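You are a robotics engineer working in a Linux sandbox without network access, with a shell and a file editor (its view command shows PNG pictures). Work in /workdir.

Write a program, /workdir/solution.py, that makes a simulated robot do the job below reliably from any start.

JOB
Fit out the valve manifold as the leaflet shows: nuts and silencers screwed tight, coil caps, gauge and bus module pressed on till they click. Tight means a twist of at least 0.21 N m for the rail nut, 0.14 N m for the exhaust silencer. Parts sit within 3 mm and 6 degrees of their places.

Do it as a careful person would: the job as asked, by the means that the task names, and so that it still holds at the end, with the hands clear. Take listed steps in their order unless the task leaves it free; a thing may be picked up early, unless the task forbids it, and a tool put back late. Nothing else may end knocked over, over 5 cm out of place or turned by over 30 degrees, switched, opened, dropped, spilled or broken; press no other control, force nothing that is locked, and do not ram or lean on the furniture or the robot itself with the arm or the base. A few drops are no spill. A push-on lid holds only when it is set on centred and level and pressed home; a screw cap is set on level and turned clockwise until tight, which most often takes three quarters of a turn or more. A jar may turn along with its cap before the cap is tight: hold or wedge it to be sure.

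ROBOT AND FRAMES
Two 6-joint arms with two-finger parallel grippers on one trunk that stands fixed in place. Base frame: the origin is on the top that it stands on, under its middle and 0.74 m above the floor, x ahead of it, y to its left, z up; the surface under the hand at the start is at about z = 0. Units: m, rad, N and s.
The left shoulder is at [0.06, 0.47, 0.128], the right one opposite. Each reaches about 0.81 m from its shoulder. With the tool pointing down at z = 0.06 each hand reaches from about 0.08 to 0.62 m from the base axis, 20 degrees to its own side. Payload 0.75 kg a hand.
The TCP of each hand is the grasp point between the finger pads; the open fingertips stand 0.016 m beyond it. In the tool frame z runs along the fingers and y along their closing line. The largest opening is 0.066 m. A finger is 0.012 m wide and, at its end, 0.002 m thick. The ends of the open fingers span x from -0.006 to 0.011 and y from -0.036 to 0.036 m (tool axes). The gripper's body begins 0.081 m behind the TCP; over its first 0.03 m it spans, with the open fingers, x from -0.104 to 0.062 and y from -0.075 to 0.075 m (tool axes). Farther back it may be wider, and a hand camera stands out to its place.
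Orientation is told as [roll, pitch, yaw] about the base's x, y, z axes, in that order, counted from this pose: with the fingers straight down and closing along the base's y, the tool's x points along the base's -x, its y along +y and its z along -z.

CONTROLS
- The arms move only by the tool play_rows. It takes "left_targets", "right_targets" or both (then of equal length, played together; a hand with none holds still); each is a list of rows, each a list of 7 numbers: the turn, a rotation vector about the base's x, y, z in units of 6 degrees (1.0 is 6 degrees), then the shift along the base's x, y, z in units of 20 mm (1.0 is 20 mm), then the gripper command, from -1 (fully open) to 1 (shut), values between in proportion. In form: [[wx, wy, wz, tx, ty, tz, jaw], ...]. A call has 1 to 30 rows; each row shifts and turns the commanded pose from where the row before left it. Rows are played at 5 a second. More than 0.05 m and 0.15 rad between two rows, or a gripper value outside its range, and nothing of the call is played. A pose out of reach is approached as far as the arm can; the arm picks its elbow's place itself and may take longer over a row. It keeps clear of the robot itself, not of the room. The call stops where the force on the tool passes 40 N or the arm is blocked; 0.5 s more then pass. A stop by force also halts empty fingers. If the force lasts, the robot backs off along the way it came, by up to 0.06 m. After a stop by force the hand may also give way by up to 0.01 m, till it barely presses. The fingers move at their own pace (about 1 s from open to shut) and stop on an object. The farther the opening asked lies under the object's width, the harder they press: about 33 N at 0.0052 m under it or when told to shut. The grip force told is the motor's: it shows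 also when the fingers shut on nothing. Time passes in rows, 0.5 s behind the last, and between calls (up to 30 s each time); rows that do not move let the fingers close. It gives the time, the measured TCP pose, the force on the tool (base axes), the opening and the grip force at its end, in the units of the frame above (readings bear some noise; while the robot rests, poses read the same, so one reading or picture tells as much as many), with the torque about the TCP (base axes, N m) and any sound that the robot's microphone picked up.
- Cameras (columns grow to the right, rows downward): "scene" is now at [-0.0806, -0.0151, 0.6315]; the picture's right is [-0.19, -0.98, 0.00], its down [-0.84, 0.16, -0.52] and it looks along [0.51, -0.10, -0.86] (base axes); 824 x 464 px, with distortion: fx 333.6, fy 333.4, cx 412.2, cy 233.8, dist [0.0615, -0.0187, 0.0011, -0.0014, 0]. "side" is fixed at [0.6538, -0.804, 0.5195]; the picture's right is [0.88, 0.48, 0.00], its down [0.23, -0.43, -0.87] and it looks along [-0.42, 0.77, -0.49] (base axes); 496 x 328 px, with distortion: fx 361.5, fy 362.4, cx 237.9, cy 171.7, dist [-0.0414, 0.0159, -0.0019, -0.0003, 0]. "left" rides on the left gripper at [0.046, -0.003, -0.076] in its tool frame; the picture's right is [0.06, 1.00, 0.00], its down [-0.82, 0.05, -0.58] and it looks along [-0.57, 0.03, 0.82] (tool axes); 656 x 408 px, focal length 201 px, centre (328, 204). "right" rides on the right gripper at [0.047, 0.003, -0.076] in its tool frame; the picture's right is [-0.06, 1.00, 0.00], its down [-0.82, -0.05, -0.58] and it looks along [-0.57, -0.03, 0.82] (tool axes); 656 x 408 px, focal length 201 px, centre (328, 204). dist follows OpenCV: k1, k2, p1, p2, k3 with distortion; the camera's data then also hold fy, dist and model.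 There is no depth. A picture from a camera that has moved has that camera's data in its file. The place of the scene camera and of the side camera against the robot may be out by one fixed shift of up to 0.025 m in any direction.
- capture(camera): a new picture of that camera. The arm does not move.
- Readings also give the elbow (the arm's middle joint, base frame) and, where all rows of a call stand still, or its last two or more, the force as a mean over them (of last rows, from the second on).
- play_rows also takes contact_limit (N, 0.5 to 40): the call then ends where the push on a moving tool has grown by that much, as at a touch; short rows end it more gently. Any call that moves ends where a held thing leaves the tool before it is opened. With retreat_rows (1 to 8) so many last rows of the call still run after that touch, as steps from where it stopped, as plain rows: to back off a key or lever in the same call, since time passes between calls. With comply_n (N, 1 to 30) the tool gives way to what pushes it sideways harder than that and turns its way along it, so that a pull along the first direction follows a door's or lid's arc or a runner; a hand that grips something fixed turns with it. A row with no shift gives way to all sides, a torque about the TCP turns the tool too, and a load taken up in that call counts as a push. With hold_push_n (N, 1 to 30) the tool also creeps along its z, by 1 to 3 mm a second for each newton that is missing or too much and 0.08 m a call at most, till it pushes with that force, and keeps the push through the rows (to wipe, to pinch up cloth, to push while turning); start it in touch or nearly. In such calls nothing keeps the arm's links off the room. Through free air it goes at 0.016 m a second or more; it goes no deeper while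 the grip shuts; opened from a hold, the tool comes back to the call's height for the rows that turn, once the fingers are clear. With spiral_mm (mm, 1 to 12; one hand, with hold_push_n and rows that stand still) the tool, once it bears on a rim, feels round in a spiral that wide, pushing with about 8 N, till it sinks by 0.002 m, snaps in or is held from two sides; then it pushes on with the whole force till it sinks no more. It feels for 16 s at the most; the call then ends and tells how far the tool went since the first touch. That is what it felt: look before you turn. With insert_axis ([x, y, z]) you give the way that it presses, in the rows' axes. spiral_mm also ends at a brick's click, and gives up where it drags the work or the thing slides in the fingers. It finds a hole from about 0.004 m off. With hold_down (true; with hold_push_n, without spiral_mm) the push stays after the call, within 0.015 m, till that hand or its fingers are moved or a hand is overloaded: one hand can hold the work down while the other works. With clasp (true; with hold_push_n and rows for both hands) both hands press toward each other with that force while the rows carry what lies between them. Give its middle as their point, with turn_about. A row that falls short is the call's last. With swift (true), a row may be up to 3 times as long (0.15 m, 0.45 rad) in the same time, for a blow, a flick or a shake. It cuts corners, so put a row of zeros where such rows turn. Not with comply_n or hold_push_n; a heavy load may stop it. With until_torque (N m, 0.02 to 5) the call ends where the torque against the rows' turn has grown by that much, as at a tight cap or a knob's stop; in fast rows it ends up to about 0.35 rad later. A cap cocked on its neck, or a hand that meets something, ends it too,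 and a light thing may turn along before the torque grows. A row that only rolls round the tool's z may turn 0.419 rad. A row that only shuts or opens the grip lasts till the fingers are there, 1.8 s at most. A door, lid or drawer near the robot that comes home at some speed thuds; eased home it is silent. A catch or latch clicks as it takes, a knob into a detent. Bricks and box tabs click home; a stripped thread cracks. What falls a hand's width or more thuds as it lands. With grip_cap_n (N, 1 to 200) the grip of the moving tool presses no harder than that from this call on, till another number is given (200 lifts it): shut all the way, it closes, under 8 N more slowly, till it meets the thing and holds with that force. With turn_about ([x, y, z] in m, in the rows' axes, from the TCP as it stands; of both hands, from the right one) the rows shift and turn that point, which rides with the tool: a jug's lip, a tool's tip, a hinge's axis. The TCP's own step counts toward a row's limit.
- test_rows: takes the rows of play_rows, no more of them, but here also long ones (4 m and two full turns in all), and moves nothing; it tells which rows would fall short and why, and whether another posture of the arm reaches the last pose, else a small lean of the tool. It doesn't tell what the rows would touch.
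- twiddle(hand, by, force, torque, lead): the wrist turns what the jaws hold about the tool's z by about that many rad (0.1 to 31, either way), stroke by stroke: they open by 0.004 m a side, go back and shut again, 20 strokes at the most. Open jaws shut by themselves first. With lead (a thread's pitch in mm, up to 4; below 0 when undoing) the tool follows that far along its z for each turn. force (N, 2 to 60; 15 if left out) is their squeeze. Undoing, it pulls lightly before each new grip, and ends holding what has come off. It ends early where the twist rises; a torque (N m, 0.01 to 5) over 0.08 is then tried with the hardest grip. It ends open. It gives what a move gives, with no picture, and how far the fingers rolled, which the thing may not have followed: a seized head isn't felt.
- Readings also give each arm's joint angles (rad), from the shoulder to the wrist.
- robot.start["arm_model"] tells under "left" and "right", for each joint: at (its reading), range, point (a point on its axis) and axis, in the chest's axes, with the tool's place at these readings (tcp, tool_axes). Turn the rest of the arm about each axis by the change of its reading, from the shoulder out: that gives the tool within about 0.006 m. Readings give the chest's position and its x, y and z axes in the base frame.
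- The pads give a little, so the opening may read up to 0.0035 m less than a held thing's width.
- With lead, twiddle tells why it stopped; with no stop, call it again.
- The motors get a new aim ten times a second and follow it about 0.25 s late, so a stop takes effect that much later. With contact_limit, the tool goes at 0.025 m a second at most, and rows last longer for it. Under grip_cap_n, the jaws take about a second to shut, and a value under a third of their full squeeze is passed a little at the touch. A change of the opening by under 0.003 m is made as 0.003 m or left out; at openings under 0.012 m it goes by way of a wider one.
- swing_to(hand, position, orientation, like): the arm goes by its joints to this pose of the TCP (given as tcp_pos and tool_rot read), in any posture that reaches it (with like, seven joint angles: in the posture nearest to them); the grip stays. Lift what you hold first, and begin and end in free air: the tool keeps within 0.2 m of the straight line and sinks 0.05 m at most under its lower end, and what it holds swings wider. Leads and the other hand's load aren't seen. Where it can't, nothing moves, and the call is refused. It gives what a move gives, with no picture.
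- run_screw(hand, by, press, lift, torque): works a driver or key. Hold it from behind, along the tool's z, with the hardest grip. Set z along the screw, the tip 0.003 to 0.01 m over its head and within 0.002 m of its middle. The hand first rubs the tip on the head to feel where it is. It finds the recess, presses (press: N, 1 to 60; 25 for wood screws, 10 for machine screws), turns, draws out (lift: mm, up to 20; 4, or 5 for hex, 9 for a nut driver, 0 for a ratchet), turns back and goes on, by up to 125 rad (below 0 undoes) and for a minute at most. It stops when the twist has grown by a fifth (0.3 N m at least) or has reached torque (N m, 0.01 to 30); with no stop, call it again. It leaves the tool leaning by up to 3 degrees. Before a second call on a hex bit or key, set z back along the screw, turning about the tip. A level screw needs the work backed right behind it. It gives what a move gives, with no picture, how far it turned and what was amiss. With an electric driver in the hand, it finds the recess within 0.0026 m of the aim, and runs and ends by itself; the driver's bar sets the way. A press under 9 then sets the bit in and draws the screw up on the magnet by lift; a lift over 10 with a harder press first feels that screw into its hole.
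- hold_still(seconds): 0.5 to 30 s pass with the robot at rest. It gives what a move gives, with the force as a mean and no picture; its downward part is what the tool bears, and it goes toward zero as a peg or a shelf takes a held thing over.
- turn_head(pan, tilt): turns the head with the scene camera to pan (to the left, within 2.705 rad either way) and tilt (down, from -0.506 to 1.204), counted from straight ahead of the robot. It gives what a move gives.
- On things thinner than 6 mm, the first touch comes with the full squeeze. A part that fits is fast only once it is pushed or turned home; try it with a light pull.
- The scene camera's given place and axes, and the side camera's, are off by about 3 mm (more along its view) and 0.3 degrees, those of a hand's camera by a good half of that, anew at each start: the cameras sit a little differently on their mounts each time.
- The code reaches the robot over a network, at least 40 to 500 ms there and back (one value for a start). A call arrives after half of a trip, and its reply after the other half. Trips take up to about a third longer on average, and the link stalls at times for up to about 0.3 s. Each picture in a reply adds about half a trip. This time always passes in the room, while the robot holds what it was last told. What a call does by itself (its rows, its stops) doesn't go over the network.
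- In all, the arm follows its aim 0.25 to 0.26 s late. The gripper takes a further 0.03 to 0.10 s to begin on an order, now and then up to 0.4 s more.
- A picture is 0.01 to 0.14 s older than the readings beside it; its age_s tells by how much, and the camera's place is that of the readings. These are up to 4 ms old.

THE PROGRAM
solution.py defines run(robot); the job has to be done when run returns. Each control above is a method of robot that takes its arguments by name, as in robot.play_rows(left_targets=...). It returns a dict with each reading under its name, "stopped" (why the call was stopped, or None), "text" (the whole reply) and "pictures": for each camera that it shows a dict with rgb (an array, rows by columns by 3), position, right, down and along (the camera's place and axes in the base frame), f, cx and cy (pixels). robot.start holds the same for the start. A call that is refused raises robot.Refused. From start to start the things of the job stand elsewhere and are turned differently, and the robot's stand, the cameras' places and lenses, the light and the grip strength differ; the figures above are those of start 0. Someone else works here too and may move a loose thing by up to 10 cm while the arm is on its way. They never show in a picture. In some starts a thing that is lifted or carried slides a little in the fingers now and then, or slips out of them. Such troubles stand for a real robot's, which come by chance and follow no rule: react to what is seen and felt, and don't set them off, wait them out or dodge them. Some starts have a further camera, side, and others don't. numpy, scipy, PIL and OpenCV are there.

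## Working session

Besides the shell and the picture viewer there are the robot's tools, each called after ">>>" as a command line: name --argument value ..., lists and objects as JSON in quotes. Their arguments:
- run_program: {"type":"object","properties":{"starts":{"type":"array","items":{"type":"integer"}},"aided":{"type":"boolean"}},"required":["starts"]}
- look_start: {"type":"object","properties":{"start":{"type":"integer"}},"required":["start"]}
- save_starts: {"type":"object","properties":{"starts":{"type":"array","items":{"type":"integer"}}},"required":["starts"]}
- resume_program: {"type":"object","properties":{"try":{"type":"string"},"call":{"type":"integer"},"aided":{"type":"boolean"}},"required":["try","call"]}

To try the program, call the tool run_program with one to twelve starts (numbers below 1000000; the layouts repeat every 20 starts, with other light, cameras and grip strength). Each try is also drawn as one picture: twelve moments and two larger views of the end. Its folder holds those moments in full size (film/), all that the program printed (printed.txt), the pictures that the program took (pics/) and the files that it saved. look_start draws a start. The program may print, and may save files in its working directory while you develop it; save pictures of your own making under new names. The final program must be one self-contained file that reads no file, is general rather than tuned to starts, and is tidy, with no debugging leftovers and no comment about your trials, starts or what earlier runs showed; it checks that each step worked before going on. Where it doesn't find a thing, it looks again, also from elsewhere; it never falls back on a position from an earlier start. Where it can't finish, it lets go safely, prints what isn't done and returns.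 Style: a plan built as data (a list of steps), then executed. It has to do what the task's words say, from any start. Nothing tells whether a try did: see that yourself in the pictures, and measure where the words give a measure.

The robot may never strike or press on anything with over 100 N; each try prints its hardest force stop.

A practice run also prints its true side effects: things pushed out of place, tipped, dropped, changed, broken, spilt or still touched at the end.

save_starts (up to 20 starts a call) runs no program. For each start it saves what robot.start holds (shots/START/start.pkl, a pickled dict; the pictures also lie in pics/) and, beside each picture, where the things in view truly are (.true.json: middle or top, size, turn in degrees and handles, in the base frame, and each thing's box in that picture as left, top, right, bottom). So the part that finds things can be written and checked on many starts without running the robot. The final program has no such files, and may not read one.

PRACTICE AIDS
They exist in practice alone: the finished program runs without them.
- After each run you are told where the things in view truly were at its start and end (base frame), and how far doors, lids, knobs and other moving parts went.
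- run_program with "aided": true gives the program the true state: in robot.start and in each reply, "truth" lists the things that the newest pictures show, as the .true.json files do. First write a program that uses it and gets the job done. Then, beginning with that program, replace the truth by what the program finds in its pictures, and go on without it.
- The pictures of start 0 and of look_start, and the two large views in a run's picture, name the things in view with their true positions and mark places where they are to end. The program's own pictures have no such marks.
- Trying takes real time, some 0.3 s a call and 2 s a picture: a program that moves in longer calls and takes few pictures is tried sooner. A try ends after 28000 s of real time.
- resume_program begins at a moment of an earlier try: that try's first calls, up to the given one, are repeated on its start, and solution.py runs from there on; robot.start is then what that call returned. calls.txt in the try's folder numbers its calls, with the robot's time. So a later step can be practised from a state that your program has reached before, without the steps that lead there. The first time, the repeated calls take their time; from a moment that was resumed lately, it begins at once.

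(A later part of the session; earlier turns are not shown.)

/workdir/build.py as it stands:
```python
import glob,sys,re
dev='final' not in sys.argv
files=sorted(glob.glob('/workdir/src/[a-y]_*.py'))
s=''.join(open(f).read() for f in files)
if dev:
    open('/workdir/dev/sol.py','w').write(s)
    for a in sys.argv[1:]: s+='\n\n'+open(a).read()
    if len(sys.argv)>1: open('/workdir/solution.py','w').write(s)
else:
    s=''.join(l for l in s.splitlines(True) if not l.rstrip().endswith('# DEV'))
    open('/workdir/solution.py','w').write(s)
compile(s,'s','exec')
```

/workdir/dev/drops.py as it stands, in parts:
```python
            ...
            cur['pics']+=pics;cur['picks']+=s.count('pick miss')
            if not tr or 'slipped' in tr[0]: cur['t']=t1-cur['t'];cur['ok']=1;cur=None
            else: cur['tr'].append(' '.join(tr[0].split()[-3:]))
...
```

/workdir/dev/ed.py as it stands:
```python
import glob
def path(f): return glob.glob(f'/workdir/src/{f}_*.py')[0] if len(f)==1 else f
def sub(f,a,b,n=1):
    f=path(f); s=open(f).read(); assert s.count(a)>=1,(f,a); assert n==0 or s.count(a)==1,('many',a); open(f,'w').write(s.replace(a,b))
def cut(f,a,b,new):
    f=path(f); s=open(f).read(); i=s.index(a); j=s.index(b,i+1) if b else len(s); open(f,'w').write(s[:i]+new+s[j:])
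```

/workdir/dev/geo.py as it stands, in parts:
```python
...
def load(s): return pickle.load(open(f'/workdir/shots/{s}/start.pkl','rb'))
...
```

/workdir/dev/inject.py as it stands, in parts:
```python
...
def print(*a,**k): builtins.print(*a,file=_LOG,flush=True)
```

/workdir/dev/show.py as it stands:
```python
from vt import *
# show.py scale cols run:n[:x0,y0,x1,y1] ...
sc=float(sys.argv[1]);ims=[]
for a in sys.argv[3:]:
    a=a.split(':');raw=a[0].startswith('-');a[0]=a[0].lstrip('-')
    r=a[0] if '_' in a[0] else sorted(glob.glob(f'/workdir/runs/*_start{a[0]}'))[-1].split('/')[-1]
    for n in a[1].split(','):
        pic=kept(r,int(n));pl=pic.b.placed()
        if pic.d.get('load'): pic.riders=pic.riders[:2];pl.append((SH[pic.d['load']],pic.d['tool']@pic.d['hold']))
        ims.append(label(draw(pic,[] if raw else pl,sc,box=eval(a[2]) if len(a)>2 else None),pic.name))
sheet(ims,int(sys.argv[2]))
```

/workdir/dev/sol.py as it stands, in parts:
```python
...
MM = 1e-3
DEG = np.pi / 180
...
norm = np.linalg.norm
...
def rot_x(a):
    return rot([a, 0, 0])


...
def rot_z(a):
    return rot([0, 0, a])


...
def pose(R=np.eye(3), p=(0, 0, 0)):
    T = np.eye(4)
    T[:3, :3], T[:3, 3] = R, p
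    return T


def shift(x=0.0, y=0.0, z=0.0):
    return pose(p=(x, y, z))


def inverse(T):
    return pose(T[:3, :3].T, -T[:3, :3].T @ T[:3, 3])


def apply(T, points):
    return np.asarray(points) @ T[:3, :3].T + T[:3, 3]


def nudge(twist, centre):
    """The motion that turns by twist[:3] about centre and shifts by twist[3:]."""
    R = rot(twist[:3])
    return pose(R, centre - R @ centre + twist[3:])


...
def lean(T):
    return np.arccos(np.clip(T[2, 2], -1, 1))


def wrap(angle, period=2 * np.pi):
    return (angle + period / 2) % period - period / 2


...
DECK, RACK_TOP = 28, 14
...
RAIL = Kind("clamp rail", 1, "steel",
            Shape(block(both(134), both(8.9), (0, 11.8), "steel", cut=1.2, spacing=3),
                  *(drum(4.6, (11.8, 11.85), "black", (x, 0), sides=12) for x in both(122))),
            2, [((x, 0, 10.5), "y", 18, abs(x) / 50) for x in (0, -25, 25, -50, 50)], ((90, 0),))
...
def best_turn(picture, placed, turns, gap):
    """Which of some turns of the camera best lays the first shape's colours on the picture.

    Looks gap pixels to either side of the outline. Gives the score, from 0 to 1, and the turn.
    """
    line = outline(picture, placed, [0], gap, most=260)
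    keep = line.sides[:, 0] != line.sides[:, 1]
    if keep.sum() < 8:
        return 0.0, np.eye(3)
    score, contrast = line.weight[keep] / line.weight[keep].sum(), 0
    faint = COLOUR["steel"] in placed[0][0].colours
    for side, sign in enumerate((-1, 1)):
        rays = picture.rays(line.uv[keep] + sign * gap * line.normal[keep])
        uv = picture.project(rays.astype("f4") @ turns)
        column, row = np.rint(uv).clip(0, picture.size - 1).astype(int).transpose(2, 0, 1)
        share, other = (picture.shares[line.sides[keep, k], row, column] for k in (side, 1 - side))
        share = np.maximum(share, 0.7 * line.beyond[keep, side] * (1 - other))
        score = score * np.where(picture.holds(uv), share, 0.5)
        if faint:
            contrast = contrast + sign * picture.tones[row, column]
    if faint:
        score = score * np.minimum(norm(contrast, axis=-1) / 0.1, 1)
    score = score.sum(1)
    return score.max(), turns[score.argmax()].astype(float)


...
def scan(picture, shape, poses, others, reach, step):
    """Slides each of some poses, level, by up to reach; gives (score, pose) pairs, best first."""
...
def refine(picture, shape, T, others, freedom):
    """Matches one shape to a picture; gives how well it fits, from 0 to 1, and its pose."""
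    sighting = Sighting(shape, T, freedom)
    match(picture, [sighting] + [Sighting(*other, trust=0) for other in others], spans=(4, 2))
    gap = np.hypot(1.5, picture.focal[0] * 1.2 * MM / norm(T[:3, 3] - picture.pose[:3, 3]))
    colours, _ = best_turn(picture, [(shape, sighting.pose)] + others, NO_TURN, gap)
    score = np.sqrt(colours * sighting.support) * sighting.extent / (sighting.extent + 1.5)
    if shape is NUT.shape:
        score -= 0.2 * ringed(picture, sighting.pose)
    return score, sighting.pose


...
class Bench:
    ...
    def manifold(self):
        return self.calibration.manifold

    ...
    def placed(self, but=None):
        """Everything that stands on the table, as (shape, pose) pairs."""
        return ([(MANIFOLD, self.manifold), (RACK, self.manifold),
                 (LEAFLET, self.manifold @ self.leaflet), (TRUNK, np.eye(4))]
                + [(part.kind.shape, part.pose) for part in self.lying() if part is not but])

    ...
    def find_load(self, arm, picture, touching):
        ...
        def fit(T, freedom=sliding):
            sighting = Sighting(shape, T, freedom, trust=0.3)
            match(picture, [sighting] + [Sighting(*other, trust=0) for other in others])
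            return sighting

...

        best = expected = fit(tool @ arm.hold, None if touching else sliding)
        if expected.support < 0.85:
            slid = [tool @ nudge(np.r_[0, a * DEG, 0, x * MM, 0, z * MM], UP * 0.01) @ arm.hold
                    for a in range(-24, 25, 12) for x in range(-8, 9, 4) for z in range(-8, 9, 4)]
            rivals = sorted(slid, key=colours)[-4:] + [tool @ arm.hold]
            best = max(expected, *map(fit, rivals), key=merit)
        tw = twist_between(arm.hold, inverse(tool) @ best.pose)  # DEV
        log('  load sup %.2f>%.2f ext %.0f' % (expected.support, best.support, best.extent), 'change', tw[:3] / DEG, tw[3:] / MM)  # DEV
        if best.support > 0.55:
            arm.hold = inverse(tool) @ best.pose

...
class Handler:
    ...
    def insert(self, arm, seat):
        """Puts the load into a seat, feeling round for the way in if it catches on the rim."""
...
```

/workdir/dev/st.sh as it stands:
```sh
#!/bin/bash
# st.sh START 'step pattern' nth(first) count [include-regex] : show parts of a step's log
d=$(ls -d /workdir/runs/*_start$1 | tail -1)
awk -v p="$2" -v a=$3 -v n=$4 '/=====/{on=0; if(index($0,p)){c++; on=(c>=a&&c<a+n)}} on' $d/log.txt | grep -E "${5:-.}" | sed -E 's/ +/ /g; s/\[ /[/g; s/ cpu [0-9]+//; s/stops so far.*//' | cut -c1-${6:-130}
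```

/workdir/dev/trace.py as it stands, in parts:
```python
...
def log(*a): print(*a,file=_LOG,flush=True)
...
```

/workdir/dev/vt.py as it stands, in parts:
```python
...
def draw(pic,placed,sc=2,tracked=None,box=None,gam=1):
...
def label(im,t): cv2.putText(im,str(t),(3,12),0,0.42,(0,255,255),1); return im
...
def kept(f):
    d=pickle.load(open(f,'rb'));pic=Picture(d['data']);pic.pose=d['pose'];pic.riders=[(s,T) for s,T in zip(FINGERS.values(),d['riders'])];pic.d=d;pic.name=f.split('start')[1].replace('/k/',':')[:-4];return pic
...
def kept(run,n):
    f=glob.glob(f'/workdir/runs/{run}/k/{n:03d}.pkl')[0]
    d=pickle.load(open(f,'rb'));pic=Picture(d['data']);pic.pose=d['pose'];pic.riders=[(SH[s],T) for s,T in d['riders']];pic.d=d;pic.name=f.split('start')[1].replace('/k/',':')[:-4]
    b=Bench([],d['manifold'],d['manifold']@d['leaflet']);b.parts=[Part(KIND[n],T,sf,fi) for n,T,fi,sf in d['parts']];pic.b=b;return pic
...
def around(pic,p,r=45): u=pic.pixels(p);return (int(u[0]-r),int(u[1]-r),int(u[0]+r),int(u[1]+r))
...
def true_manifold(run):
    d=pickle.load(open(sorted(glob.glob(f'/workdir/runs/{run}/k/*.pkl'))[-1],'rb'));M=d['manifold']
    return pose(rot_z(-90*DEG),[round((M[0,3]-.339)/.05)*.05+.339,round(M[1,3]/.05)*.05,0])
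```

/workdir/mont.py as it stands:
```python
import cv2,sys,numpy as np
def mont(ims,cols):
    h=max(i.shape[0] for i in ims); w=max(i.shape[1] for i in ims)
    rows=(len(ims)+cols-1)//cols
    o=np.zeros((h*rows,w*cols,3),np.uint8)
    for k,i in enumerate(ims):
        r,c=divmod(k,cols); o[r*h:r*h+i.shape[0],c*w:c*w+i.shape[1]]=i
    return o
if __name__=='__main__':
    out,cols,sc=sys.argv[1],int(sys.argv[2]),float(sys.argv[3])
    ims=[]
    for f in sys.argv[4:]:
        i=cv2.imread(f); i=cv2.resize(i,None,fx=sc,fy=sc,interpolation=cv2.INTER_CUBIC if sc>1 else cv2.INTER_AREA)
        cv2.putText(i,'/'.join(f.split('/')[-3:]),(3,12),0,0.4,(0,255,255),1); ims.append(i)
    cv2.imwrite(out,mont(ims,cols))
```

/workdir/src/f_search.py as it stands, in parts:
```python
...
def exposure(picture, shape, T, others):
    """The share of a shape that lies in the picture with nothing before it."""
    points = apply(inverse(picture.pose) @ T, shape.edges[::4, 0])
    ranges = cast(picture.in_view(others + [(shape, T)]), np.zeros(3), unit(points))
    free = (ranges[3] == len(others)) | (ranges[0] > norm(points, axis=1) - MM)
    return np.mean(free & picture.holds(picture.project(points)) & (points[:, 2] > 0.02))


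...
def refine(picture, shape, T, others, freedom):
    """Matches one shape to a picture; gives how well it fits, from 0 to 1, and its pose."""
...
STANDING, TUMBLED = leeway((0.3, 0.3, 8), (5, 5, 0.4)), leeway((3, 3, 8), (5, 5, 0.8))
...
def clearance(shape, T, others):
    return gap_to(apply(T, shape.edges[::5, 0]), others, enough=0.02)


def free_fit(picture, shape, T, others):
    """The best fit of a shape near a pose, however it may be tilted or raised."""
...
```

>>> run_program --starts '[101,103,107,108,113,114]' --aided true

```text
start 101: the program ran to its end; ended at 1799 s after 1026 calls; force stops 0; side effects: none; picture: runs/024_start101/film.png
truly, at the start (base frame, m): blue valve middle [0.167, 0.024, 0.019], turned 86.0 degrees; green valve middle [0.293, 0.204, 0.019], turned -66.0 degrees; blue valve middle [0.17, 0.113, 0.019], turned 71.0 degrees; blanking plate middle [0.381, 0.373, 0.017], turned -33.0 degrees; green valve middle [0.438, 0.242, 0.019], turned -129.0 degrees; blue valve middle [0.257, 0.385, 0.019], turned -11.0 degrees; clamp rail middle [0.439, 0.01, 0.006], turned -90.0 degrees; coil cap middle [0.222, -0.277, 0.013], turned -168.0 degrees; coil cap middle [0.511, -0.106, 0.013], turned 15.0 degrees; coil cap middle [0.392, -0.179, 0.013], turned -168.0 degrees; coil cap middle [0.343, -0.364, 0.013], turned 95.0 degrees; coil cap middle [0.244, -0.217, 0.013], turned -163.0 degrees; rail nut middle [0.496, 0.014, 0.008], turned 37.0 degrees; rail nut middle [0.643, 0.254, 0.008], turned -145.0 degrees; exhaust silencer middle [0.205, -0.099, 0.024], turned -158.0 degrees; exhaust silencer middle [0.223, -0.348, 0.024], turned -26.0 degrees
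truly, at the end (base frame, m): blue valve middle [0.315, 0.085, 0.047], turned -91.0 degrees; green valve middle [0.315, -0.051, 0.047], turned -90.0 degrees; blue valve middle [0.315, -0.085, 0.047], turned -90.0 degrees; blanking plate middle [0.315, -0.017, 0.045], turned -90.0 degrees; green valve middle [0.315, 0.051, 0.047], turned -91.0 degrees; blue valve middle [0.315, 0.017, 0.047], turned -90.0 degrees; clamp rail middle [0.373, -0.003, 0.037], turned -83.0 degrees; coil cap middle [0.222, -0.277, 0.013], turned -168.0 degrees; coil cap middle [0.511, -0.106, 0.013], turned 15.0 degrees; coil cap middle [0.392, -0.179, 0.013], turned -168.0 degrees; coil cap middle [0.343, -0.364, 0.013], turned 95.0 degrees; coil cap middle [0.244, -0.217, 0.013], turned -163.0 degrees; rail nut middle [0.496, 0.014, 0.008], turned 37.0 degrees; rail nut middle [0.643, 0.254, 0.008], turned -145.0 degrees; exhaust silencer middle [0.172, -0.116, 0.011], turned 9.0 degrees; exhaust silencer middle [0.223, -0.348, 0.024], turned -26.0 degrees

start 103: the program ran to its end; ended at 1363 s after 815 calls; force stops 0; side effects: none; picture: runs/024_start103/film.png
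truly, at the start (base frame, m): blue valve middle [0.13, -0.028, 0.019], turned -140.0 degrees; green valve middle [0.47, 0.143, 0.019], turned 168.0 degrees; blue valve middle [0.31, 0.238, 0.019], turned 15.0 degrees; blanking plate middle [0.423, 0.36, 0.017], turned -79.0 degrees; green valve middle [0.251, 0.245, 0.019], turned 174.0 degrees; blue valve middle [0.416, 0.234, 0.019], turned 92.0 degrees; clamp rail middle [0.419, 0.054, 0.006], turned -93.0 degrees; coil cap middle [0.455, -0.212, 0.013], turned -100.0 degrees; coil cap middle [0.185, -0.108, 0.013], turned -1.0 degrees; coil cap middle [0.262, -0.29, 0.013], turned 60.0 degrees; coil cap middle [0.039, -0.301, 0.013], turned 127.0 degrees; coil cap middle [0.376, -0.062, 0.013], turned -123.0 degrees; rail nut middle [0.132, 0.113, 0.008], turned -173.0 degrees; rail nut middle [0.052, 0.143, 0.008], turned 33.0 degrees; exhaust silencer middle [0.122, -0.212, 0.024], turned -50.0 degrees; exhaust silencer middle [0.213, -0.328, 0.024], turned 140.0 degrees
truly, at the end (base frame, m): blue valve middle [0.265, 0.085, 0.047], turned -89.0 degrees; green valve middle [0.265, 0.051, 0.047], turned -90.0 degrees; blue valve middle [0.265, -0.085, 0.047], turned -90.0 degrees; blanking plate middle [0.265, -0.017, 0.045], turned -91.0 degrees; green valve middle [0.265, -0.051, 0.047], turned -90.0 degrees; blue valve middle [0.265, 0.017, 0.047], turned -90.0 degrees; clamp rail middle [0.265, 0.003, 0.068], turned -90.0 degrees; coil cap middle [0.455, -0.212, 0.013], turned -100.0 degrees; coil cap middle [0.185, -0.108, 0.013], turned -1.0 degrees; coil cap middle [0.262, -0.29, 0.013], turned 60.0 degrees; coil cap middle [0.039, -0.301, 0.013], turned 127.0 degrees; coil cap middle [0.376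, -0.062, 0.013], turned -123.0 degrees; rail nut middle [0.132, 0.113, 0.008], turned -173.0 degrees; rail nut middle [0.052, 0.143, 0.008], turned 33.0 degrees; exhaust silencer middle [0.122, -0.212, 0.024], turned -50.0 degrees; exhaust silencer middle [0.213, -0.328, 0.024], turned 140.0 degrees

start 107: the program ran to its end; ended at 1167 s after 825 calls; force stops 0; side effects: none; picture: runs/024_start107/film.png
truly, at the start (base frame, m): blue valve middle [0.591, 0.283, 0.019], turned 12.0 degrees; green valve middle [0.252, 0.364, 0.019], turned 145.0 degrees; blue valve middle [0.251, 0.426, 0.019], turned -82.0 degrees; blanking plate middle [0.264, 0.261, 0.017], turned 140.0 degrees; green valve middle [0.446, 0.311, 0.019], turned 139.0 degrees; blue valve middle [0.091, 0.288, 0.019], turned -153.0 degrees; clamp rail middle [0.468, 0.047, 0.006], turned -96.0 degrees; coil cap middle [0.185, -0.209, 0.013], turned 57.0 degrees; coil cap middle [0.358, -0.246, 0.013], turned 138.0 degrees; coil cap middle [0.238, -0.155, 0.013], turned 39.0 degrees; coil cap middle [0.254, -0.258, 0.013], turned -60.0 degrees; coil cap middle [0.348, -0.333, 0.013], turned -13.0 degrees; rail nut middle [0.26, 0.201, 0.008], turned -69.0 degrees; rail nut middle [0.328, 0.428, 0.008], turned 61.0 degrees; exhaust silencer middle [0.447, -0.313, 0.024], turned -77.0 degrees; exhaust silencer middle [0.238, -0.417, 0.024], turned -146.0 degrees
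truly, at the end (base frame, m): blue valve middle [0.315, 0.017, 0.047], turned -90.0 degrees; green valve middle [0.315, 0.051, 0.047], turned -90.0 degrees; blue valve middle [0.315, 0.085, 0.047], turned -90.0 degrees; blanking plate middle [0.315, -0.017, 0.045], turned -90.0 degrees; green valve middle [0.315, -0.051, 0.047], turned -90.0 degrees; blue valve middle [0.315, -0.085, 0.047], turned -91.0 degrees; clamp rail middle [0.36, 0.003, 0.034], turned -85.0 degrees; coil cap middle [0.185, -0.209, 0.013], turned 57.0 degrees; coil cap middle [0.358, -0.246, 0.013], turned 138.0 degrees; coil cap middle [0.238, -0.155, 0.013], turned 39.0 degrees; coil cap middle [0.254, -0.258, 0.013], turned -60.0 degrees; coil cap middle [0.348, -0.333, 0.013], turned -13.0 degrees; rail nut middle [0.26, 0.201, 0.008], turned -69.0 degrees; rail nut middle [0.328, 0.428, 0.008], turned 61.0 degrees; exhaust silencer middle [0.447, -0.313, 0.024], turned -77.0 degrees; exhaust silencer middle [0.238, -0.417, 0.024], turned -146.0 degrees

start 108: the program ran to its end; ended at 836 s after 591 calls; force stops 6, the hardest at 40 N; side effects: none; picture: runs/024_start108/film.png
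truly, at the start (base frame, m): blue valve middle [0.343, 0.363, 0.019], turned -36.0 degrees; green valve middle [0.097, 0.315, 0.019], turned 142.0 degrees; blue valve middle [0.101, 0.091, 0.019], turned 174.0 degrees; blanking plate middle [0.093, 0.22, 0.017], turned 146.0 degrees; green valve middle [0.189, 0.042, 0.019], turned -25.0 degrees; blue valve middle [0.268, 0.191, 0.019], turned -173.0 degrees; clamp rail middle [0.515, -0.041, 0.006], turned 84.0 degrees; coil cap middle [0.183, -0.536, 0.013], turned 10.0 degrees; coil cap middle [0.436, -0.348, 0.013], turned 148.0 degrees; coil cap middle [0.306, -0.312, 0.013], turned 58.0 degrees; coil cap middle [0.191, -0.094, 0.013], turned -40.0 degrees; coil cap middle [0.318, -0.385, 0.013], turned -17.0 degrees; rail nut middle [0.433, -0.006, 0.008], turned 53.0 degrees; rail nut middle [0.517, 0.193, 0.008], turned 9.0 degrees; exhaust silencer middle [0.364, -0.602, 0.024], turned -4.0 degrees; exhaust silencer middle [0.219, -0.361, 0.024], turned -139.0 degrees
truly, at the end (base frame, m): blue valve middle [0.315, -0.015, 0.047], turned -90.0 degrees; green valve middle [0.315, -0.049, 0.047], turned -90.0 degrees; blue valve middle [0.315, -0.083, 0.047], turned -90.0 degrees; blanking plate middle [0.315, -0.117, 0.045], turned -90.0 degrees; green valve middle [0.315, -0.151, 0.047], turned -90.0 degrees; blue valve middle [0.315, -0.185, 0.047], turned -90.0 degrees; clamp rail middle [0.295, -0.1, 0.068], turned 93.0 degrees; coil cap middle [0.183, -0.536, 0.013], turned 10.0 degrees; coil cap middle [0.436, -0.348, 0.013], turned 148.0 degrees; coil cap middle [0.306, -0.312, 0.013], turned 58.0 degrees; coil cap middle [0.191, -0.094, 0.013], turned -40.0 degrees; coil cap middle [0.318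, -0.385, 0.013], turned -17.0 degrees; rail nut middle [0.433, -0.006, 0.008], turned 53.0 degrees; rail nut middle [0.517, 0.193, 0.008], turned 9.0 degrees; exhaust silencer middle [0.364, -0.602, 0.024], turned -4.0 degrees; exhaust silencer middle [0.219, -0.361, 0.024], turned -139.0 degrees

start 113: the program ran to its end; ended at 560 s after 219 calls; force stops 0; side effects: none; picture: runs/024_start113/film.png
truly, at the start (base frame, m): blue valve middle [0.096, 0.037, 0.019], turned 124.0 degrees; green valve middle [0.166, 0.213, 0.019], turned 122.0 degrees; blue valve middle [0.301, 0.278, 0.019], turned 138.0 degrees; blanking plate middle [0.247, 0.434, 0.017], turned -108.0 degrees; green valve middle [0.34, 0.37, 0.019], turned 1.0 degrees; blue valve middle [0.164, 0.292, 0.019], turned -55.0 degrees; clamp rail middle [0.439, -0.065, 0.006], turned -81.0 degrees; coil cap middle [0.456, -0.35, 0.013], turned -103.0 degrees; coil cap middle [0.239, -0.261, 0.013], turned -171.0 degrees; coil cap middle [0.167, -0.375, 0.013], turned 55.0 degrees; coil cap middle [0.158, -0.163, 0.013], turned 79.0 degrees; coil cap middle [0.419, -0.246, 0.013], turned -76.0 degrees; rail nut middle [0.34, 0.19, 0.008], turned 48.0 degrees; rail nut middle [0.208, 0.353, 0.008], turned -99.0 degrees; exhaust silencer middle [0.1, -0.186, 0.024], turned -20.0 degrees; exhaust silencer middle [0.197, 0.007, 0.024], turned -81.0 degrees
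truly, at the end (base frame, m): blue valve middle [0.15, 0.049, 0.01], turned 90.0 degrees; green valve middle [0.166, 0.213, 0.019], turned 122.0 degrees; blue valve middle [0.265, 0.085, 0.047], turned -90.0 degrees; blanking plate middle [0.247, 0.434, 0.017], turned -108.0 degrees; green valve middle [0.265, 0.051, 0.047], turned -89.0 degrees; blue valve middle [0.164, 0.292, 0.019], turned -55.0 degrees; clamp rail middle [0.439, -0.065, 0.006], turned -81.0 degrees; coil cap middle [0.456, -0.35, 0.013], turned -103.0 degrees; coil cap middle [0.239, -0.261, 0.013], turned -171.0 degrees; coil cap middle [0.167, -0.375, 0.013], turned 55.0 degrees; coil cap middle [0.158, -0.163, 0.013], turned 79.0 degrees; coil cap middle [0.419, -0.246, 0.013], turned -76.0 degrees; rail nut middle [0.34, 0.19, 0.008], turned 48.0 degrees; rail nut middle [0.208, 0.353, 0.008], turned -99.0 degrees; exhaust silencer middle [0.1, -0.186, 0.024], turned -20.0 degrees; exhaust silencer middle [0.171, -0.026, 0.011], turned -31.0 degrees

start 114: the program ran to its end; ended at 2936 s after 1642 calls; force stops 0; side effects: none; picture: runs/024_start114/film.png
truly, at the start (base frame, m): blue valve middle [0.174, 0.137, 0.019], turned -147.0 degrees; green valve middle [0.461, 0.264, 0.019], turned 164.0 degrees; blue valve middle [0.252, 0.418, 0.019], turned 154.0 degrees; blanking plate middle [0.402, 0.384, 0.017], turned -14.0 degrees; green valve middle [0.574, 0.326, 0.019], turned 83.0 degrees; blue valve middle [0.309, 0.226, 0.019], turned 103.0 degrees; clamp rail middle [0.452, 0.036, 0.006], turned -103.0 degrees; coil cap middle [0.504, -0.142, 0.013], turned -135.0 degrees; coil cap middle [0.482, -0.318, 0.013], turned -171.0 degrees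; coil cap middle [0.454, -0.174, 0.013], turned -82.0 degrees; coil cap middle [0.475, -0.393, 0.013], turned -16.0 degrees; coil cap middle [0.361, -0.357, 0.013], turned 31.0 degrees; rail nut middle [0.465, 0.365, 0.008], turned 26.0 degrees; rail nut middle [0.235, 0.244, 0.008], turned 45.0 degrees; exhaust silencer middle [0.263, -0.21, 0.024], turned 33.0 degrees; exhaust silencer middle [0.117, -0.156, 0.024], turned 169.0 degrees
truly, at the end (base frame, m): blue valve middle [0.315, 0.085, 0.047], turned -90.0 degrees; green valve middle [0.315, -0.051, 0.047], turned -89.0 degrees; blue valve middle [0.315, -0.085, 0.047], turned -90.0 degrees; blanking plate middle [0.315, -0.017, 0.045], turned -90.0 degrees; green valve middle [0.315, 0.051, 0.047], turned -90.0 degrees; blue valve middle [0.315, 0.017, 0.047], turned -91.0 degrees; clamp rail middle [0.303, 0.0, 0.068], turned -90.0 degrees; coil cap middle [0.504, -0.142, 0.013], turned -135.0 degrees; coil cap middle [0.482, -0.318, 0.013], turned -171.0 degrees; coil cap middle [0.454, -0.174, 0.013], turned -82.0 degrees; coil cap middle [0.475, -0.393, 0.013], turned -16.0 degrees; coil cap middle [0.361, -0.357, 0.013], turned 31.0 degrees; rail nut middle [0.302, 0.122, 0.082], turned 8.0 degrees; rail nut middle [0.302, -0.122, 0.082], turned 48.0 degrees; exhaust silencer middle [0.377, -0.11, 0.043], turned -91.0 degrees; exhaust silencer middle [0.377, -0.045, 0.043], turned -146.0 degrees
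```

```bash
cd /workdir; python dev/drops.py 024 | cut -c1-200
```

```text
024_start101 1799 s cpu 384
   nking plate    25   49 z38 tilt  90 ok 106s pics [38] 14 picks 2
   green valve   140   11 z38 tilt  90 ok 115s pics [53] 14 picks 1
   clamp rail     5   34 z37 tilt  90 ok 975s pics [92] 123 picks 0 can be gripped can be gripped can be gripped can be gripped can be gripped
   drops 6
024_start103 1363 s cpu 352
   blue valve   -37  -72 z47 tilt   0 ok 65s pics [13] 8 picks 1
   blue valve     5    5 z42 tilt  90 ok 96s pics [37] 13 picks 2
   nking plate   -66   39 z45 tilt   0 ok 65s pics [51] 8 picks 1
   green valve    -3   18 z52 tilt  12 ok 61s pics [65] 8 picks 1
   blue valve    90  -30 z49 tilt  32 ok 64s pics [74] 8 picks 1
   clamp rail    -4  -27 z68 tilt   0 ok 696s pics [85] 92 picks 0 can be gripped can be gripped can be gripped can be gripped can be gripped
   drops 7
024_start107 1167 s cpu 210
   blue valve  -100  -17 z47 tilt   0 ok 61s pics [13] 8 picks 1
   blue valve   -32   29 z47 tilt   0 ok 85s pics [32] 12 picks 1
   nking plate   -46  -28 z74 tilt  92 ok 128s pics [45] 13 picks 2
   clamp rail    -1   25 z34 tilt 180 ok 328s pics [106] 62 picks 0 can be gripped be made out be made out be made out be made out
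   drops 7
024_start108 836 s cpu 221
   blue valve  -100  -31 z51 tilt  23 ok 52s pics [13] 8 picks 1
   blue valve   -54  -44 z81 tilt   0 ok 50s pics [33] 8 picks 1
   nking plate     5  -25 z50 tilt  12 ok 47s pics [47] 8 picks 1
   green valve    41  -23 z53 tilt  21 ok 46s pics [66] 8 picks 1
   blue valve    48  -45 z81 tilt   0 ok 62s pics [80] 8 picks 1
   clamp rail    -6  -13 z71 tilt 152 ok 136s pics [91] 21 picks 1 can be gripped can be gripped can be gripped
   clamp rail REAL    2  -41 z80 tilt 174 ok 47s pics [112] 7 picks 1 on its way on its way
   drops 9
024_start113 560 s cpu 408
   blue valve   -93  -29 z58 tilt  73 ok 62s pics [13] 8 picks 1
   green valve   -62  -33 z53 tilt  15 ok 137s pics [23] 12 picks 1
   blue valve   -47 -103 z22 tilt  91 ok 201s pics [37] 9 picks 1 where it was gripped as planned gripped as planned the blue valve
   drops 3
024_start114 2936 s cpu 504
   green valve   -60   18 z43 tilt  90 ok 156s pics [24] 16 picks 3 the green valve gripped as planned where it was
   nking plate    48    2 z55 tilt  95 ok 122s pics [47] 16 picks 2
   green valve    69  -68 z38 tilt  90 ok 174s pics [71] 18 picks 3
   blue valve    85   62 z45 tilt 170 ok 163s pics [95] 18 picks 3
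   clamp rail    32  -28 z68 tilt   0 ok 172s pics [118] 19 picks 1 can be gripped
   rail nut  -137  -14 z36 tilt   0 ok 48s pics [138] 8 picks 1
   rail nut   127   34 z36 tilt   0 ok 50s pics [156] 8 picks 1
   bus module   ok 446s pics [213] 60 picks 5 the bus module into the connector gripped as planned
   gauge   FAIL pics [274] 22 picks 1 missed the gauge
   drops 11
```

```bash
cd /workdir/dev && export OMP_NUM_THREADS=1 && sed -i "s/if not tr or 'slipped' in tr\[0\]: cur\['t'\]=t1-cur\['t'\];cur\['ok'\]=1/if not tr or 'slipped' in tr[0]: cur['t']=t1-cur['t'];cur['ok']='stand' not in name/" drops.py && python show.py 0.95 2 -101:93 -103:86 -107:107 -108:92
```

```text
(no output)
```

View /workdir/v/a.png

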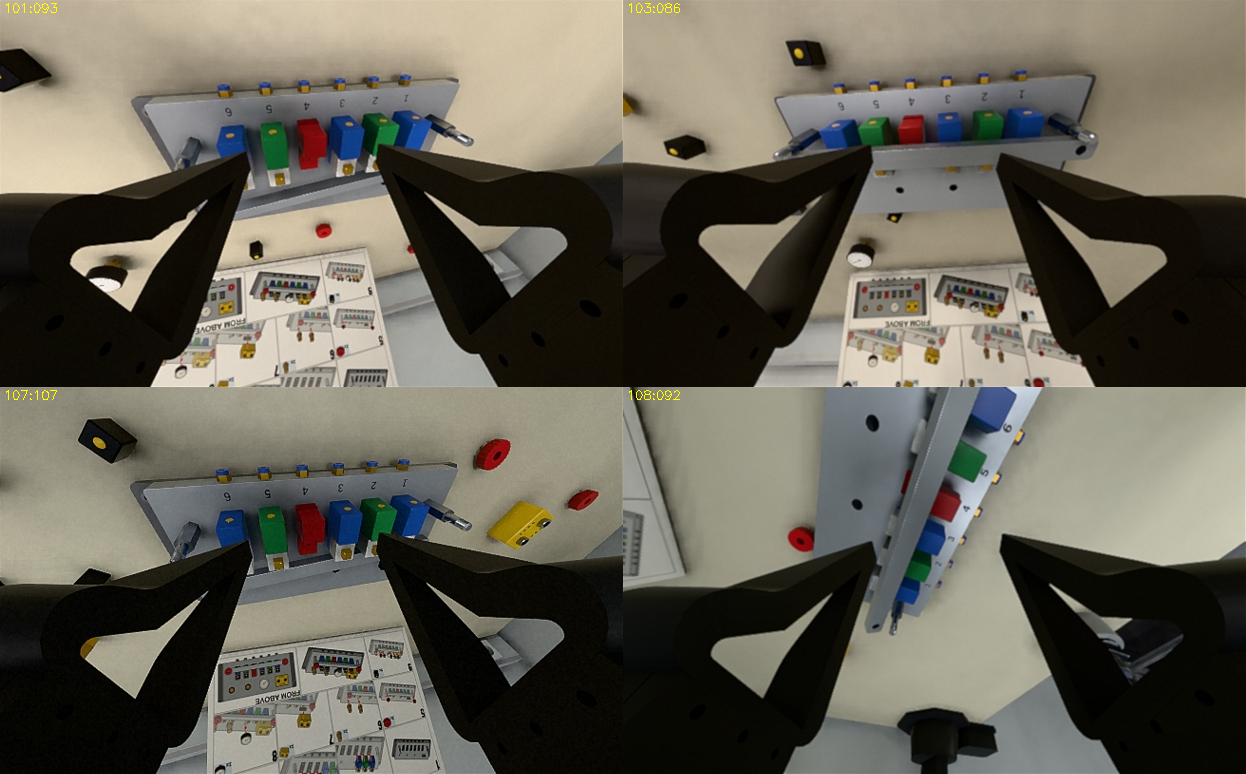

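```bash
cd /workdir && cat >> src/f_search.py <<'E'


def identify_rail_on(picture, manifold, others):
    """The best fit of the rail lying along the manifold, where its colour doesn't give it away."""
    poses = [manifold @ pose(rot_z(yaw * DEG), (0, y * MM, level * MM)) @ rest
             for yaw in np.arange(-24, 25, 1.5) for y in range(-70, 71, 7)
             for level in (DECK, DECK + 35) for rest in RAIL.rests]
    poses = [T for T in poses if abs(clearance(RAIL.shape, T, others)) < 5 * MM]
    fits = []
    for _, rough in scan(picture, RAIL.shape, poses, others, 4.5 * MM, 1.5 * MM)[:6]:
        slid = [rough @ shift(x * MM) for x in range(-100, 101, 4)]
        T = scan(picture, RAIL.shape, slid, others, 1.5 * MM, 1.5 * MM)[0][1]
        fits += [refine(picture, RAIL.shape, T, others, TUMBLED),
                 free_fit(picture, RAIL.shape, T, others)]
    return max(fits, key=lambda fit: fit[0])
E
export OMP_NUM_THREADS=1; python build.py; cd dev; cat > t52.py <<'E'
from vt import *
from multiprocessing import Pool
def setup(f):
    pic=kept(f);b=pic.b;b.parts=[p for p in b.parts if p.kind is not RAIL]
    t=[t for t in pic.d['truth'] if t['name']=='clamp rail'][0];C=b.manifold@inverse(true_manifold(f.split('/')[-3]))
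    T=C@pose(rot_z(t['yaw']*DEG)@rot_x(np.pi/2*(45<t['tilt']<135)),t['centre'])@shift(z=-.006)
    return pic,b,T,t
def cand(f):
    d=pickle.load(open(f,'rb'));t=[t for t in d['truth'] or [] if t['name']=='clamp rail']
    if not t or not .025<t[0]['centre'][2]<.085 or d.get('load') or any(p[2] and p[0]=='clamp rail' for p in d['parts']): return
    dist=norm(d['pose'][:3,3]-t[0]['centre'])
    if 'tool' in d and dist>.3: return
    pic,b,T,t=setup(f);return f,exposure(pic,RAIL.shape,T,b.placed()),dist,(tuple((d['pose'][:3,3]/.03).round()),tuple(t['centre']))
def one(f):
    pic,b,T,t=setup(f);t0=time.time();s,G=identify_rail_on(pic,b.manifold,b.placed());t0=time.time()-t0
    s0,_=refine(pic,RAIL.shape,T,b.placed(),TUMBLED);e=apply(inverse(T)@G,RAIL.shape.middle)-RAIL.shape.middle
    pl=b.placed()+[(RAIL.shape,G)]
    return '%s d%.2f true %.2f got %.2f err %s lean %.0f/%d %.0fs'%(pic.name,norm(T[:3,3]-pic.pose[:3,3]),s0,s,(e/MM).round(),lean(G)/DEG,t['tilt'],t0),label(draw(pic,pl,1,tracked=[len(pl)-1],box=tuple(np.array(around(pic,T[:3,3],0))+[-220,-90,220,90])),pic.name)
if __name__=='__main__':
  with Pool(2) as P:
    import os
    if not os.path.exists('rails.pkl'):
        C=[c for c in P.map(cand,sorted(glob.glob('/workdir/runs/02[4-9]_*/k/*.pkl'))) if c and c[1]>.55];pickle.dump(list({c[3]:c[0] for c in C}.values()),open('rails.pkl','wb'))
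    R=P.map(one,pickle.load(open('rails.pkl','rb')))
  for r in R: print(r[0])
  pickle.dump(R,open('railsR.pkl','wb'))
E
python t52.py
```

```text
101:092 d0.23 true 0.90 got 0.88 err [24.  1.  1.] lean 92/90 7s
101:192 d0.75 true 0.82 got 0.91 err [-11.   4.  11.] lean 123/90 8s
101:193 d0.94 true 0.77 got 0.80 err [30. 12. 19.] lean 133/90 8s
101:098 d0.22 true 0.84 got 0.85 err [1. 1. 1.] lean 91/90 7s
101:100 d0.28 true 0.89 got 0.90 err [-1. -0.  0.] lean 91/90 6s
101:173 d0.26 true 0.95 got 0.95 err [ 1. -0.  0.] lean 90/90 7s
101:194 d0.22 true 0.75 got 0.79 err [-51.  -9. -32.] lean 6/90 7s
101:196 d0.26 true 0.93 got 0.91 err [-36.   1.   1.] lean 90/90 7s
101:148 d0.25 true 0.93 got 0.92 err [-32.   0.   1.] lean 90/90 7s
101:197 d0.26 true 0.95 got 0.95 err [ 1. -0. -0.] lean 90/90 7s
103:085 d0.18 true 0.83 got 0.87 err [ -8. -37.  -1.] lean 5/0 7s
103:086 d0.18 true 0.76 got 0.77 err [-1. -1.  1.] lean 1/0 7s
103:173 d0.67 true 0.75 got 0.84 err [ 1. -1.  7.] lean 134/0 9s
103:174 d0.84 true 0.65 got 0.82 err [-56. -35. -28.] lean 131/0 8s
103:176 d0.16 true 0.82 got 0.83 err [0. 0. 0.] lean 0/0 7s
103:129 d0.26 true 0.72 got 0.77 err [-47.  -8.  17.] lean 58/0 7s
103:152 d0.23 true 0.82 got 0.90 err [-1.  2. -0.] lean 16/0 7s
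103:154 d0.22 true 0.86 got 0.88 err [1. 1. 2.] lean 15/0 7s
103:172 d0.18 true 0.82 got 0.92 err [ 45.  80. -35.] lean 90/0 7s
103:151 d0.17 true 0.81 got 0.81 err [ 0. -0.  0.] lean 0/0 7s
107:106 d0.23 true 0.79 got 0.80 err [-0. -3.  4.] lean 3/180 7s
107:108 d0.75 true 0.74 got 0.75 err [ 0. -2.  2.] lean 2/180 9s
107:109 d1.01 true 0.78 got 0.84 err [13.  1.  7.] lean 67/180 8s
107:112 d0.21 true 0.73 got 0.95 err [-44.  38.  -0.] lean 88/180 7s
107:114 d0.26 true 0.94 got 0.95 err [-0.  0. -1.] lean 1/180 7s
107:115 d0.26 true 0.93 got 0.95 err [ 0.  0. -1.] lean 1/180 7s
108:091 d0.17 true 0.59 got 0.88 err [1. 1. 3.] lean 27/152 8s
108:093 d0.17 true 0.85 got 0.81 err [-70.   3.   2.] lean 91/152 8s
108:095 d0.17 true 0.85 got 0.79 err [-16.  43. -34.] lean 95/152 9s
108:096 d0.15 true 0.87 got 0.90 err [-2.  2. -1.] lean 12/152 9s
108:097 d0.15 true 0.63 got 0.87 err [-103.   43.  -31.] lean 116/152 8s
108:112 d0.16 true 0.84 got 0.91 err [-5.  0. -0.] lean 10/174 8s
108:113 d0.16 true 0.77 got 0.86 err [ 3.  1. -2.] lean 10/174 8s
108:114 d0.14 true 0.82 got 0.94 err [ 3. -1. -1.] lean 9/174 10s
114:126 d0.18 true 0.80 got 0.86 err [ 11.  85. -41.] lean 3/0 9s
114:119 d0.18 true 0.72 got 0.94 err [-11.  81. -37.] lean 1/0 7s
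114:120 d0.69 true 0.75 got 0.75 err [-36.  -8.  13.] lean 123/0 10s
114:121 d0.94 true 0.66 got 0.69 err [-41. -30. -31.] lean 89/0 8s
114:125 d0.18 true 0.78 got 0.78 err [ 1. -0.  1.] lean 1/0 7s
114:128 d0.14 true 0.91 got 0.91 err [0. 0. 1.] lean 0/0 7s
114:129 d0.14 true 0.91 got 0.93 err [1. 0. 1.] lean 0/0 6s
114:136 d0.14 true 0.93 got 0.93 err [ 1. -1.  0.] lean 0/0 7s
```

```bash
cd /workdir && cat > /tmp/e4.py <<'E'
import sys; sys.path.insert(0,'dev')
from ed import *
cut('f','def identify_rail_on(',None,'''def find_rail_on(manifold, pictures, others):
    """The pose of the rail if it lies along the manifold, or None.

    There it is grey on grey, so it takes several pictures together to make it out.
    """
    shape = RAIL.shape

    def merit(T, reach=0.0, step=1.5 * MM):
        return np.mean([scan(picture, shape, [T], others, reach, step)[0][0] for picture in pictures])

    def climb(T):
        for size in np.array([3, 3, 2, 2, 1, 1]) * MM:
            T = max((T @ shift(k * size) for k in range(-30, 31, 3)), key=merit)
            for twist in np.diag([1 / 0.01, 1 / 0.1, 1 / 0.1, 1, 1, 1]) * size:
                T = max((T @ nudge(k * twist, shape.middle) for k in (0, -1, 1)), key=merit)
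        return T

    poses = [manifold @ pose(rot_z(yaw * DEG), (0, y * MM, level * MM)) @ rest
             for yaw in range(-24, 25, 2) for y in range(-70, 71, 6)
             for level in (DECK + 2, DECK + 37) for rest in RAIL.rests]
    poses = [T for T in poses if abs(clearance(shape, T, others)) < 5 * MM]
    poses.sort(key=lambda T: -merit(T, 2 * MM, 2 * MM))
    best = max(map(climb, poses[:6]), key=merit)
    log('  rail on manifold %.2f' % merit(best))  # DEV
    return best if merit(best) > 0.0 else None
''')
sub('d','''    score = score.sum(1)
    return score.max(), turns[score.argmax()].astype(float)''','''    score = score.sum(1)
    best = np.argmax(score - 0.1 * norm(turns - np.eye(3), axis=(1, 2)))
    return score[best], turns[best].astype(float)''')
sub('f','(sighting.extent + 1.5)','(sighting.extent + 1 + 20 * shape.radius)')
E
python /tmp/e4.py; export OMP_NUM_THREADS=1; python build.py; cd dev; cat > t53.py <<'E'
from t52 import *
G={'101':(98,100,196,148),'101 ':(92,194,173,197),'103':(86,129,152,154),'107':(106,112,114,115),'108':(91,93,95,97),'108 ':(112,113,114),'114':(126,119,125),'101  ':(88,89,90,91),'107 ':(1,5,6,10),'103 ':(81,82,83,84)}
def two(k):
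    S=[setup(glob.glob('/workdir/runs/024_start%s/k/%03d.pkl'%(k.strip(),n))[0]) for n in G[k]];pic,b,T,t=S[0];t0=time.time();o=[];sol.log=lambda *a:o.extend(a)
    R=find_rail_on(b.manifold,[s[0] for s in S],b.placed());e=apply(inverse(T)@R,RAIL.shape.middle)-RAIL.shape.middle
    return k,o,(e/MM).round(),'yaw %.1f lean %.0f/%d'%(wrap(np.arctan2(R[1,0],R[0,0])-t['yaw']*DEG,np.pi)/DEG,lean(R)/DEG,t['tilt']),'%.0fs'%(time.time()-t0)
if __name__=='__main__':
  with Pool(2) as P:
    for r in P.map(two,G): print(*r)
E
python t53.py
```

```text
101 ['  rail on manifold 0.83'] [-0.  1.  1.] yaw 0.9 lean 96/90 21s
101  ['  rail on manifold 0.82'] [2. 2. 2.] yaw 0.3 lean 90/90 21s
103 ['  rail on manifold 0.69'] [ 2. -0.  1.] yaw -0.3 lean 6/0 23s
107 ['  rail on manifold 0.81'] [ 3. -1.  1.] yaw 0.9 lean 1/180 21s
108 ['  rail on manifold 0.79'] [-1.  0.  1.] yaw 0.0 lean 34/152 25s
108  ['  rail on manifold 0.82'] [10.  0. -1.] yaw 1.3 lean 7/174 19s
114 ['  rail on manifold 0.63'] [0. 1. 0.] yaw 0.8 lean 6/0 19s
101   ['  rail on manifold 0.45'] [  16. -115.   68.] yaw -0.7 lean 90/0 25s
107  ['  rail on manifold 0.42'] [  64. -157.   27.] yaw 5.7 lean 1/0 21s
103  ['  rail on manifold 0.44'] [  10. -127.   65.] yaw -0.2 lean 1/0 24s
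```

```bash
cd /workdir && dev/st.sh 108 'set on clamp' 5 3 'clamp|TROUBLE|sight|load sup|stop|spiral|hover' 190 | sed -E 's/ load sup//; s/change//; s/lowered clamp rail//' | head -40; dev/st.sh 108 'set on clamp' 6 1 . 150 | tail -12
```

```text
===== set on clamp rail (the studs)
 found clamp rail 0.82 [327.3 -103. 74.4] lean 43
 check clamp rail 0.87 d=0.14 [323.6 -98.8 65.1] moved [-3.6 4.2 -9.2] lean 21
 check clamp rail 0.86 d=0.14 [324.9 -92.4 66.2] moved [1.3 6.5 1.1] lean 27
 0.96>0.96 ext 160  [0.3 -4.7 -2.3] [-0.7 0.2 5.5]
 0.95>0.95 ext 160  [0. -0.2 1.7] [-0.2 -0.1 0.3]
 0.97>0.97 ext 162  [0.2 0. 0. ] [0.1 -0. -0.1]
 sight [25.9 27.7 29.2 29.8 30. 29.1 29.7 28.7 25.4 25.7 26.2] r[0. 0. 0.] t[-6.4 -0. -0.7] ([0.31, -0.108, 0.095], 90.0, 177, [0.088, 0.101]) [299.3 -92.9 89.9]
 hover r[0.2 -0.3 0. ] t[6.8 8.6 26.6] slant 5
 0.92>0.92 ext 162  [0. -0. -0.] [-0. 0. 0.]
  False r[0.3 0.2 -0. ] t[6. 8.1 25.3] ([0.31, -0.106, 0.092], 90.0, 178, [0.086, 0.099])
 0.98>0.98 ext 160  [0. 0.7 0.3] [-0. -0.1 -0.3]
 0.99>0.99 ext 160  [0.1 0.1 0. ] [-0.1 -0. -0.1]
 0.96>0.96 ext 160  [0.1 0.1 0. ] [0.1 0. -0.3]
 sight [59.3 62.6 61.5 64. 64.9 64.7 84. 82.2 65.1 62.2 63.1] r[-0.1 -1.2 0.4] t[6.9 2.2 1.6] ([0.306, -0.108, 0.095], 91.0, 179, [0.088, 0.101]) [302.6 -106.6 92.4]
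764.8 r n0 [305.4 -103.1 110.6] F [-3. -6. -3.] Mz -0.03 op 17.3/33 stopped (right hand): the force on the tool passed its limit at 40 N (the readings are from after the stop) (hand on the o
 hover r[0.2 -0.7 -0.8] t[7.7 6.9 26.9] slant 4
 0.18>0.97 ext 158  [0.4 -1.2 0.2] [-1.6 1.8 1.3]
  False r[0.9 0.7 -1. ] t[5.3 5.9 25.2] ([0.307, -0.101, 0.092], 89.0, 179, [0.086, 0.098])
775.5 r n2 hold_push_n=6 spiral_mm=3 insert_axis=[0, 0, -1] [302.1 -98.9 97.8] F [-2. -5. -2.] Mz -0.07 op 17.3/32 the right tool went since the first touch: [-0.0044, -0.0004, -0.0122] stop
 0.78>0.89 ext 163  [0. -1.6 0.3] [-7.6 0.4 -4.2]
  False r[0.8 3. -1. ] t[-2.6 1.2 16.7] ([0.303, -0.101, 0.081], 89.0, 175, [0.062, 0.099])
 0.44>0.44 ext 122  [0.4 0.1 -2. ] [1. 0.5 0.3]
783.0 r n0 [299.9 -100.4 114.5] F [-5. -7. -3.] Mz -0.05 op 0.0/26 stopped (right hand): the held thing left the tool; the commanded pose is now the measured one
set on clamp rail (the studs): the clamp rail slipped out of the fingers
TROUBLE the clamp rail slipped out of the fingers
===== set on clamp rail (the studs)
 locate clamp rail 0.16 r[-0.8 0.1 0.4] t[-0. -0.2 -0.2] ([0.297, -0.101, 0.08], 92.0, 174, [0.06, 0.099])
 found clamp rail 0.82 [293.4 -98.2 70.7] lean 10
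 check clamp rail 0.94 d=0.14 [296.4 -96. 72. ] moved [3.1 2.2 1.3] lean 6
 0.90>0.90 ext 171  [0.2 -11.6 -1. ] [-0.2 0.1 1. ]
 0.87>0.87 ext 188  [-0.1 -10.8 0.1] [-0.2 -0. 0.9]
 0.62>0.95 ext 155  [-0.1 -10.6 0.4] [-7.2 0. -3. ]
819.2 r n0 [297.9 -92.4 99.4] F [4. 8. -1.] Mz -0.08 op 17.3/33 stopped (right hand): the force on the tool passed its limit at 40 N (the readings are from after the stop); the commanded pos
 hover r[-0.6 0.2 0.8] t[-3.6 -2.8 19.9] slant 33
822.6 r n2 [297.6 -92.4 98.9] F [5. 11. 0.] Mz -0.02 op 17.3/33 stopped in row 2 (right hand): the force on the tool passed its limit at 40 N (the readings are from after the stop); the comm
 0.68>0.99 ext 152  [0.2 -6.7 -0.3] [2.5 -0. 0.3]
  False r[-0.5 6.9 1.5] t[-1.4 -3.1 19.5] ([0.299, -0.101, 0.086], 91.0, 172, [0.062, 0.11])
825.4 r n0 [300.7 -92. 101.2] F [6. 12. -1.] Mz -0.06 op 17.3/34 stopped (right hand): the force on the tool passed its limit at 40 N (the readings are from after the stop); the commanded po
set on clamp rail (the studs): the right arm was stopped on its way
 hover r[-0.6 0.2 0.8] t[-3.6 -2.8 19.9] slant 33
822.6 r n2 [297.6 -92.4 98.9] F [5. 11. 0.] Mz -0.02 op 17.3/33 stopped in row 2 (right hand): the force on the tool passed its limit at 40 N (the rea
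 down r[-0.5 0.2 1.2] t[-3.7 -3.1 18.6] to 23.0
 hand sup 0.93 ext 163 innov [-0.2 -0.2 0. ] [-0.4 0.3 -0.7] sd [3. 1.9 2. ]
 load sup 0.68>0.99 ext 152 change [0.2 -6.7 -0.3] [2.5 -0. 0.3]
 pic 118
 lowered clamp rail False r[-0.5 6.9 1.5] t[-1.4 -3.1 19.5] ([0.299, -0.101, 0.086], 91.0, 172, [0.062, 0.11])
824.0 r n0 [297.6 -92.4 98.5] F [-6. -12. -7.] Mz 0.11 op 17.3/33
825.4 r n0 [300.7 -92. 101.2] F [6. 12. -1.] Mz -0.06 op 17.3/34 stopped (right hand): the force on the tool passed its limit at 40 N (the readings ar
826.1 r n0 [300.6 -91.9 101. ] F [-6. -13. -7.] Mz 0.10 op 17.3/33
set on clamp rail (the studs): the right arm was stopped on its way
TROUBLE the right arm was stopped on its way
```

```bash
cd /workdir && dev/st.sh 108 'set on clamp' 5 1 '.' 330 | awk '/sight/{c++} c==1' | grep -E "^[0-9]|pic" | sed -n '1,4p;12,30p' | cut -c1-120;  grep -h -o "(hand on[^)]*)" runs/024_start108/log.txt | sort | uniq -c; grep -h "sight" runs/024*/log.txt | sed -E 's/ +/ /g' | cut -c1-200; cd dev; python show.py 0.8 2 -108:103,108
```

```text
 pic 102
744.4 r n0 [308.9 -105.2 113.3] F [7. -6. 10.] Mz 0.21 op 17.3/33
745.2 r n0 [308.9 -105.2 113.2] F [-6. -25. 0.] Mz 0.25 op 17.3/33
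746.0 r n0 [309.3 -104.9 112.6] F [4. -12. 9.] Mz 0.31 op 17.3/33
754.4 l n13 [359.7 445.4 250.6] F [0. -1. -8.] Mz -0.01 op 65.8/0
755.2 l n0 [359.5 446.3 250.7] F [1. -1. -2.] Mz -0.01 op 65.8/0
756.1 r n0 [300.7 -98.5 125.4] F [-0. -1. -11.] Mz 0.02 op 17.3/33
 pic 104
757.1 r n0 [299.4 -97.6 118.9] F [12. 19. 0.] Mz 0.00 op 17.3/34
 pic 105
758.0 r n0 [300.7 -99. 114.4] F [11. 18. 1.] Mz 0.00 op 17.3/33
 pic 106
761.7 l n14 [304.2 53.6 168.8] F [6. 18. 8.] Mz 0.14 op 63.6/0
762.4 l n0 [303.9 53.3 168.7] F [6. 13. 3.] Mz 0.19 op 63.6/0
 pic 107
      1 (hand on the other arm)
 sight [25.9 27.7 29.2 29.8 30. 29.1 29.7 28.7 25.4 25.7 26.2] r[0. 0. 0.] t[-6.4 -0. -0.7] ([0.31, -0.108, 0.095], 90.0, 177, [0.088, 0.101]) [299.3 -92.9 89.9]
 sight [59.3 62.6 61.5 64. 64.9 64.7 84. 82.2 65.1 62.2 63.1] r[-0.1 -1.2 0.4] t[6.9 2.2 1.6] ([0.306, -0.108, 0.095], 91.0, 179, [0.088, 0.101]) [ 302.6 -106.6 92.4]
 sight [76. 74.5 74.8 74.8 88.4 88.7 77.3 77.1 72.8 75. 76.7] r[ 0. 0.1 -0.1] t[-1.2 0.3 -1.6] ([0.301, -0.001, 0.093], -90.0, 0, [0.087, 0.1]) [304.8 1. 88.5]
```

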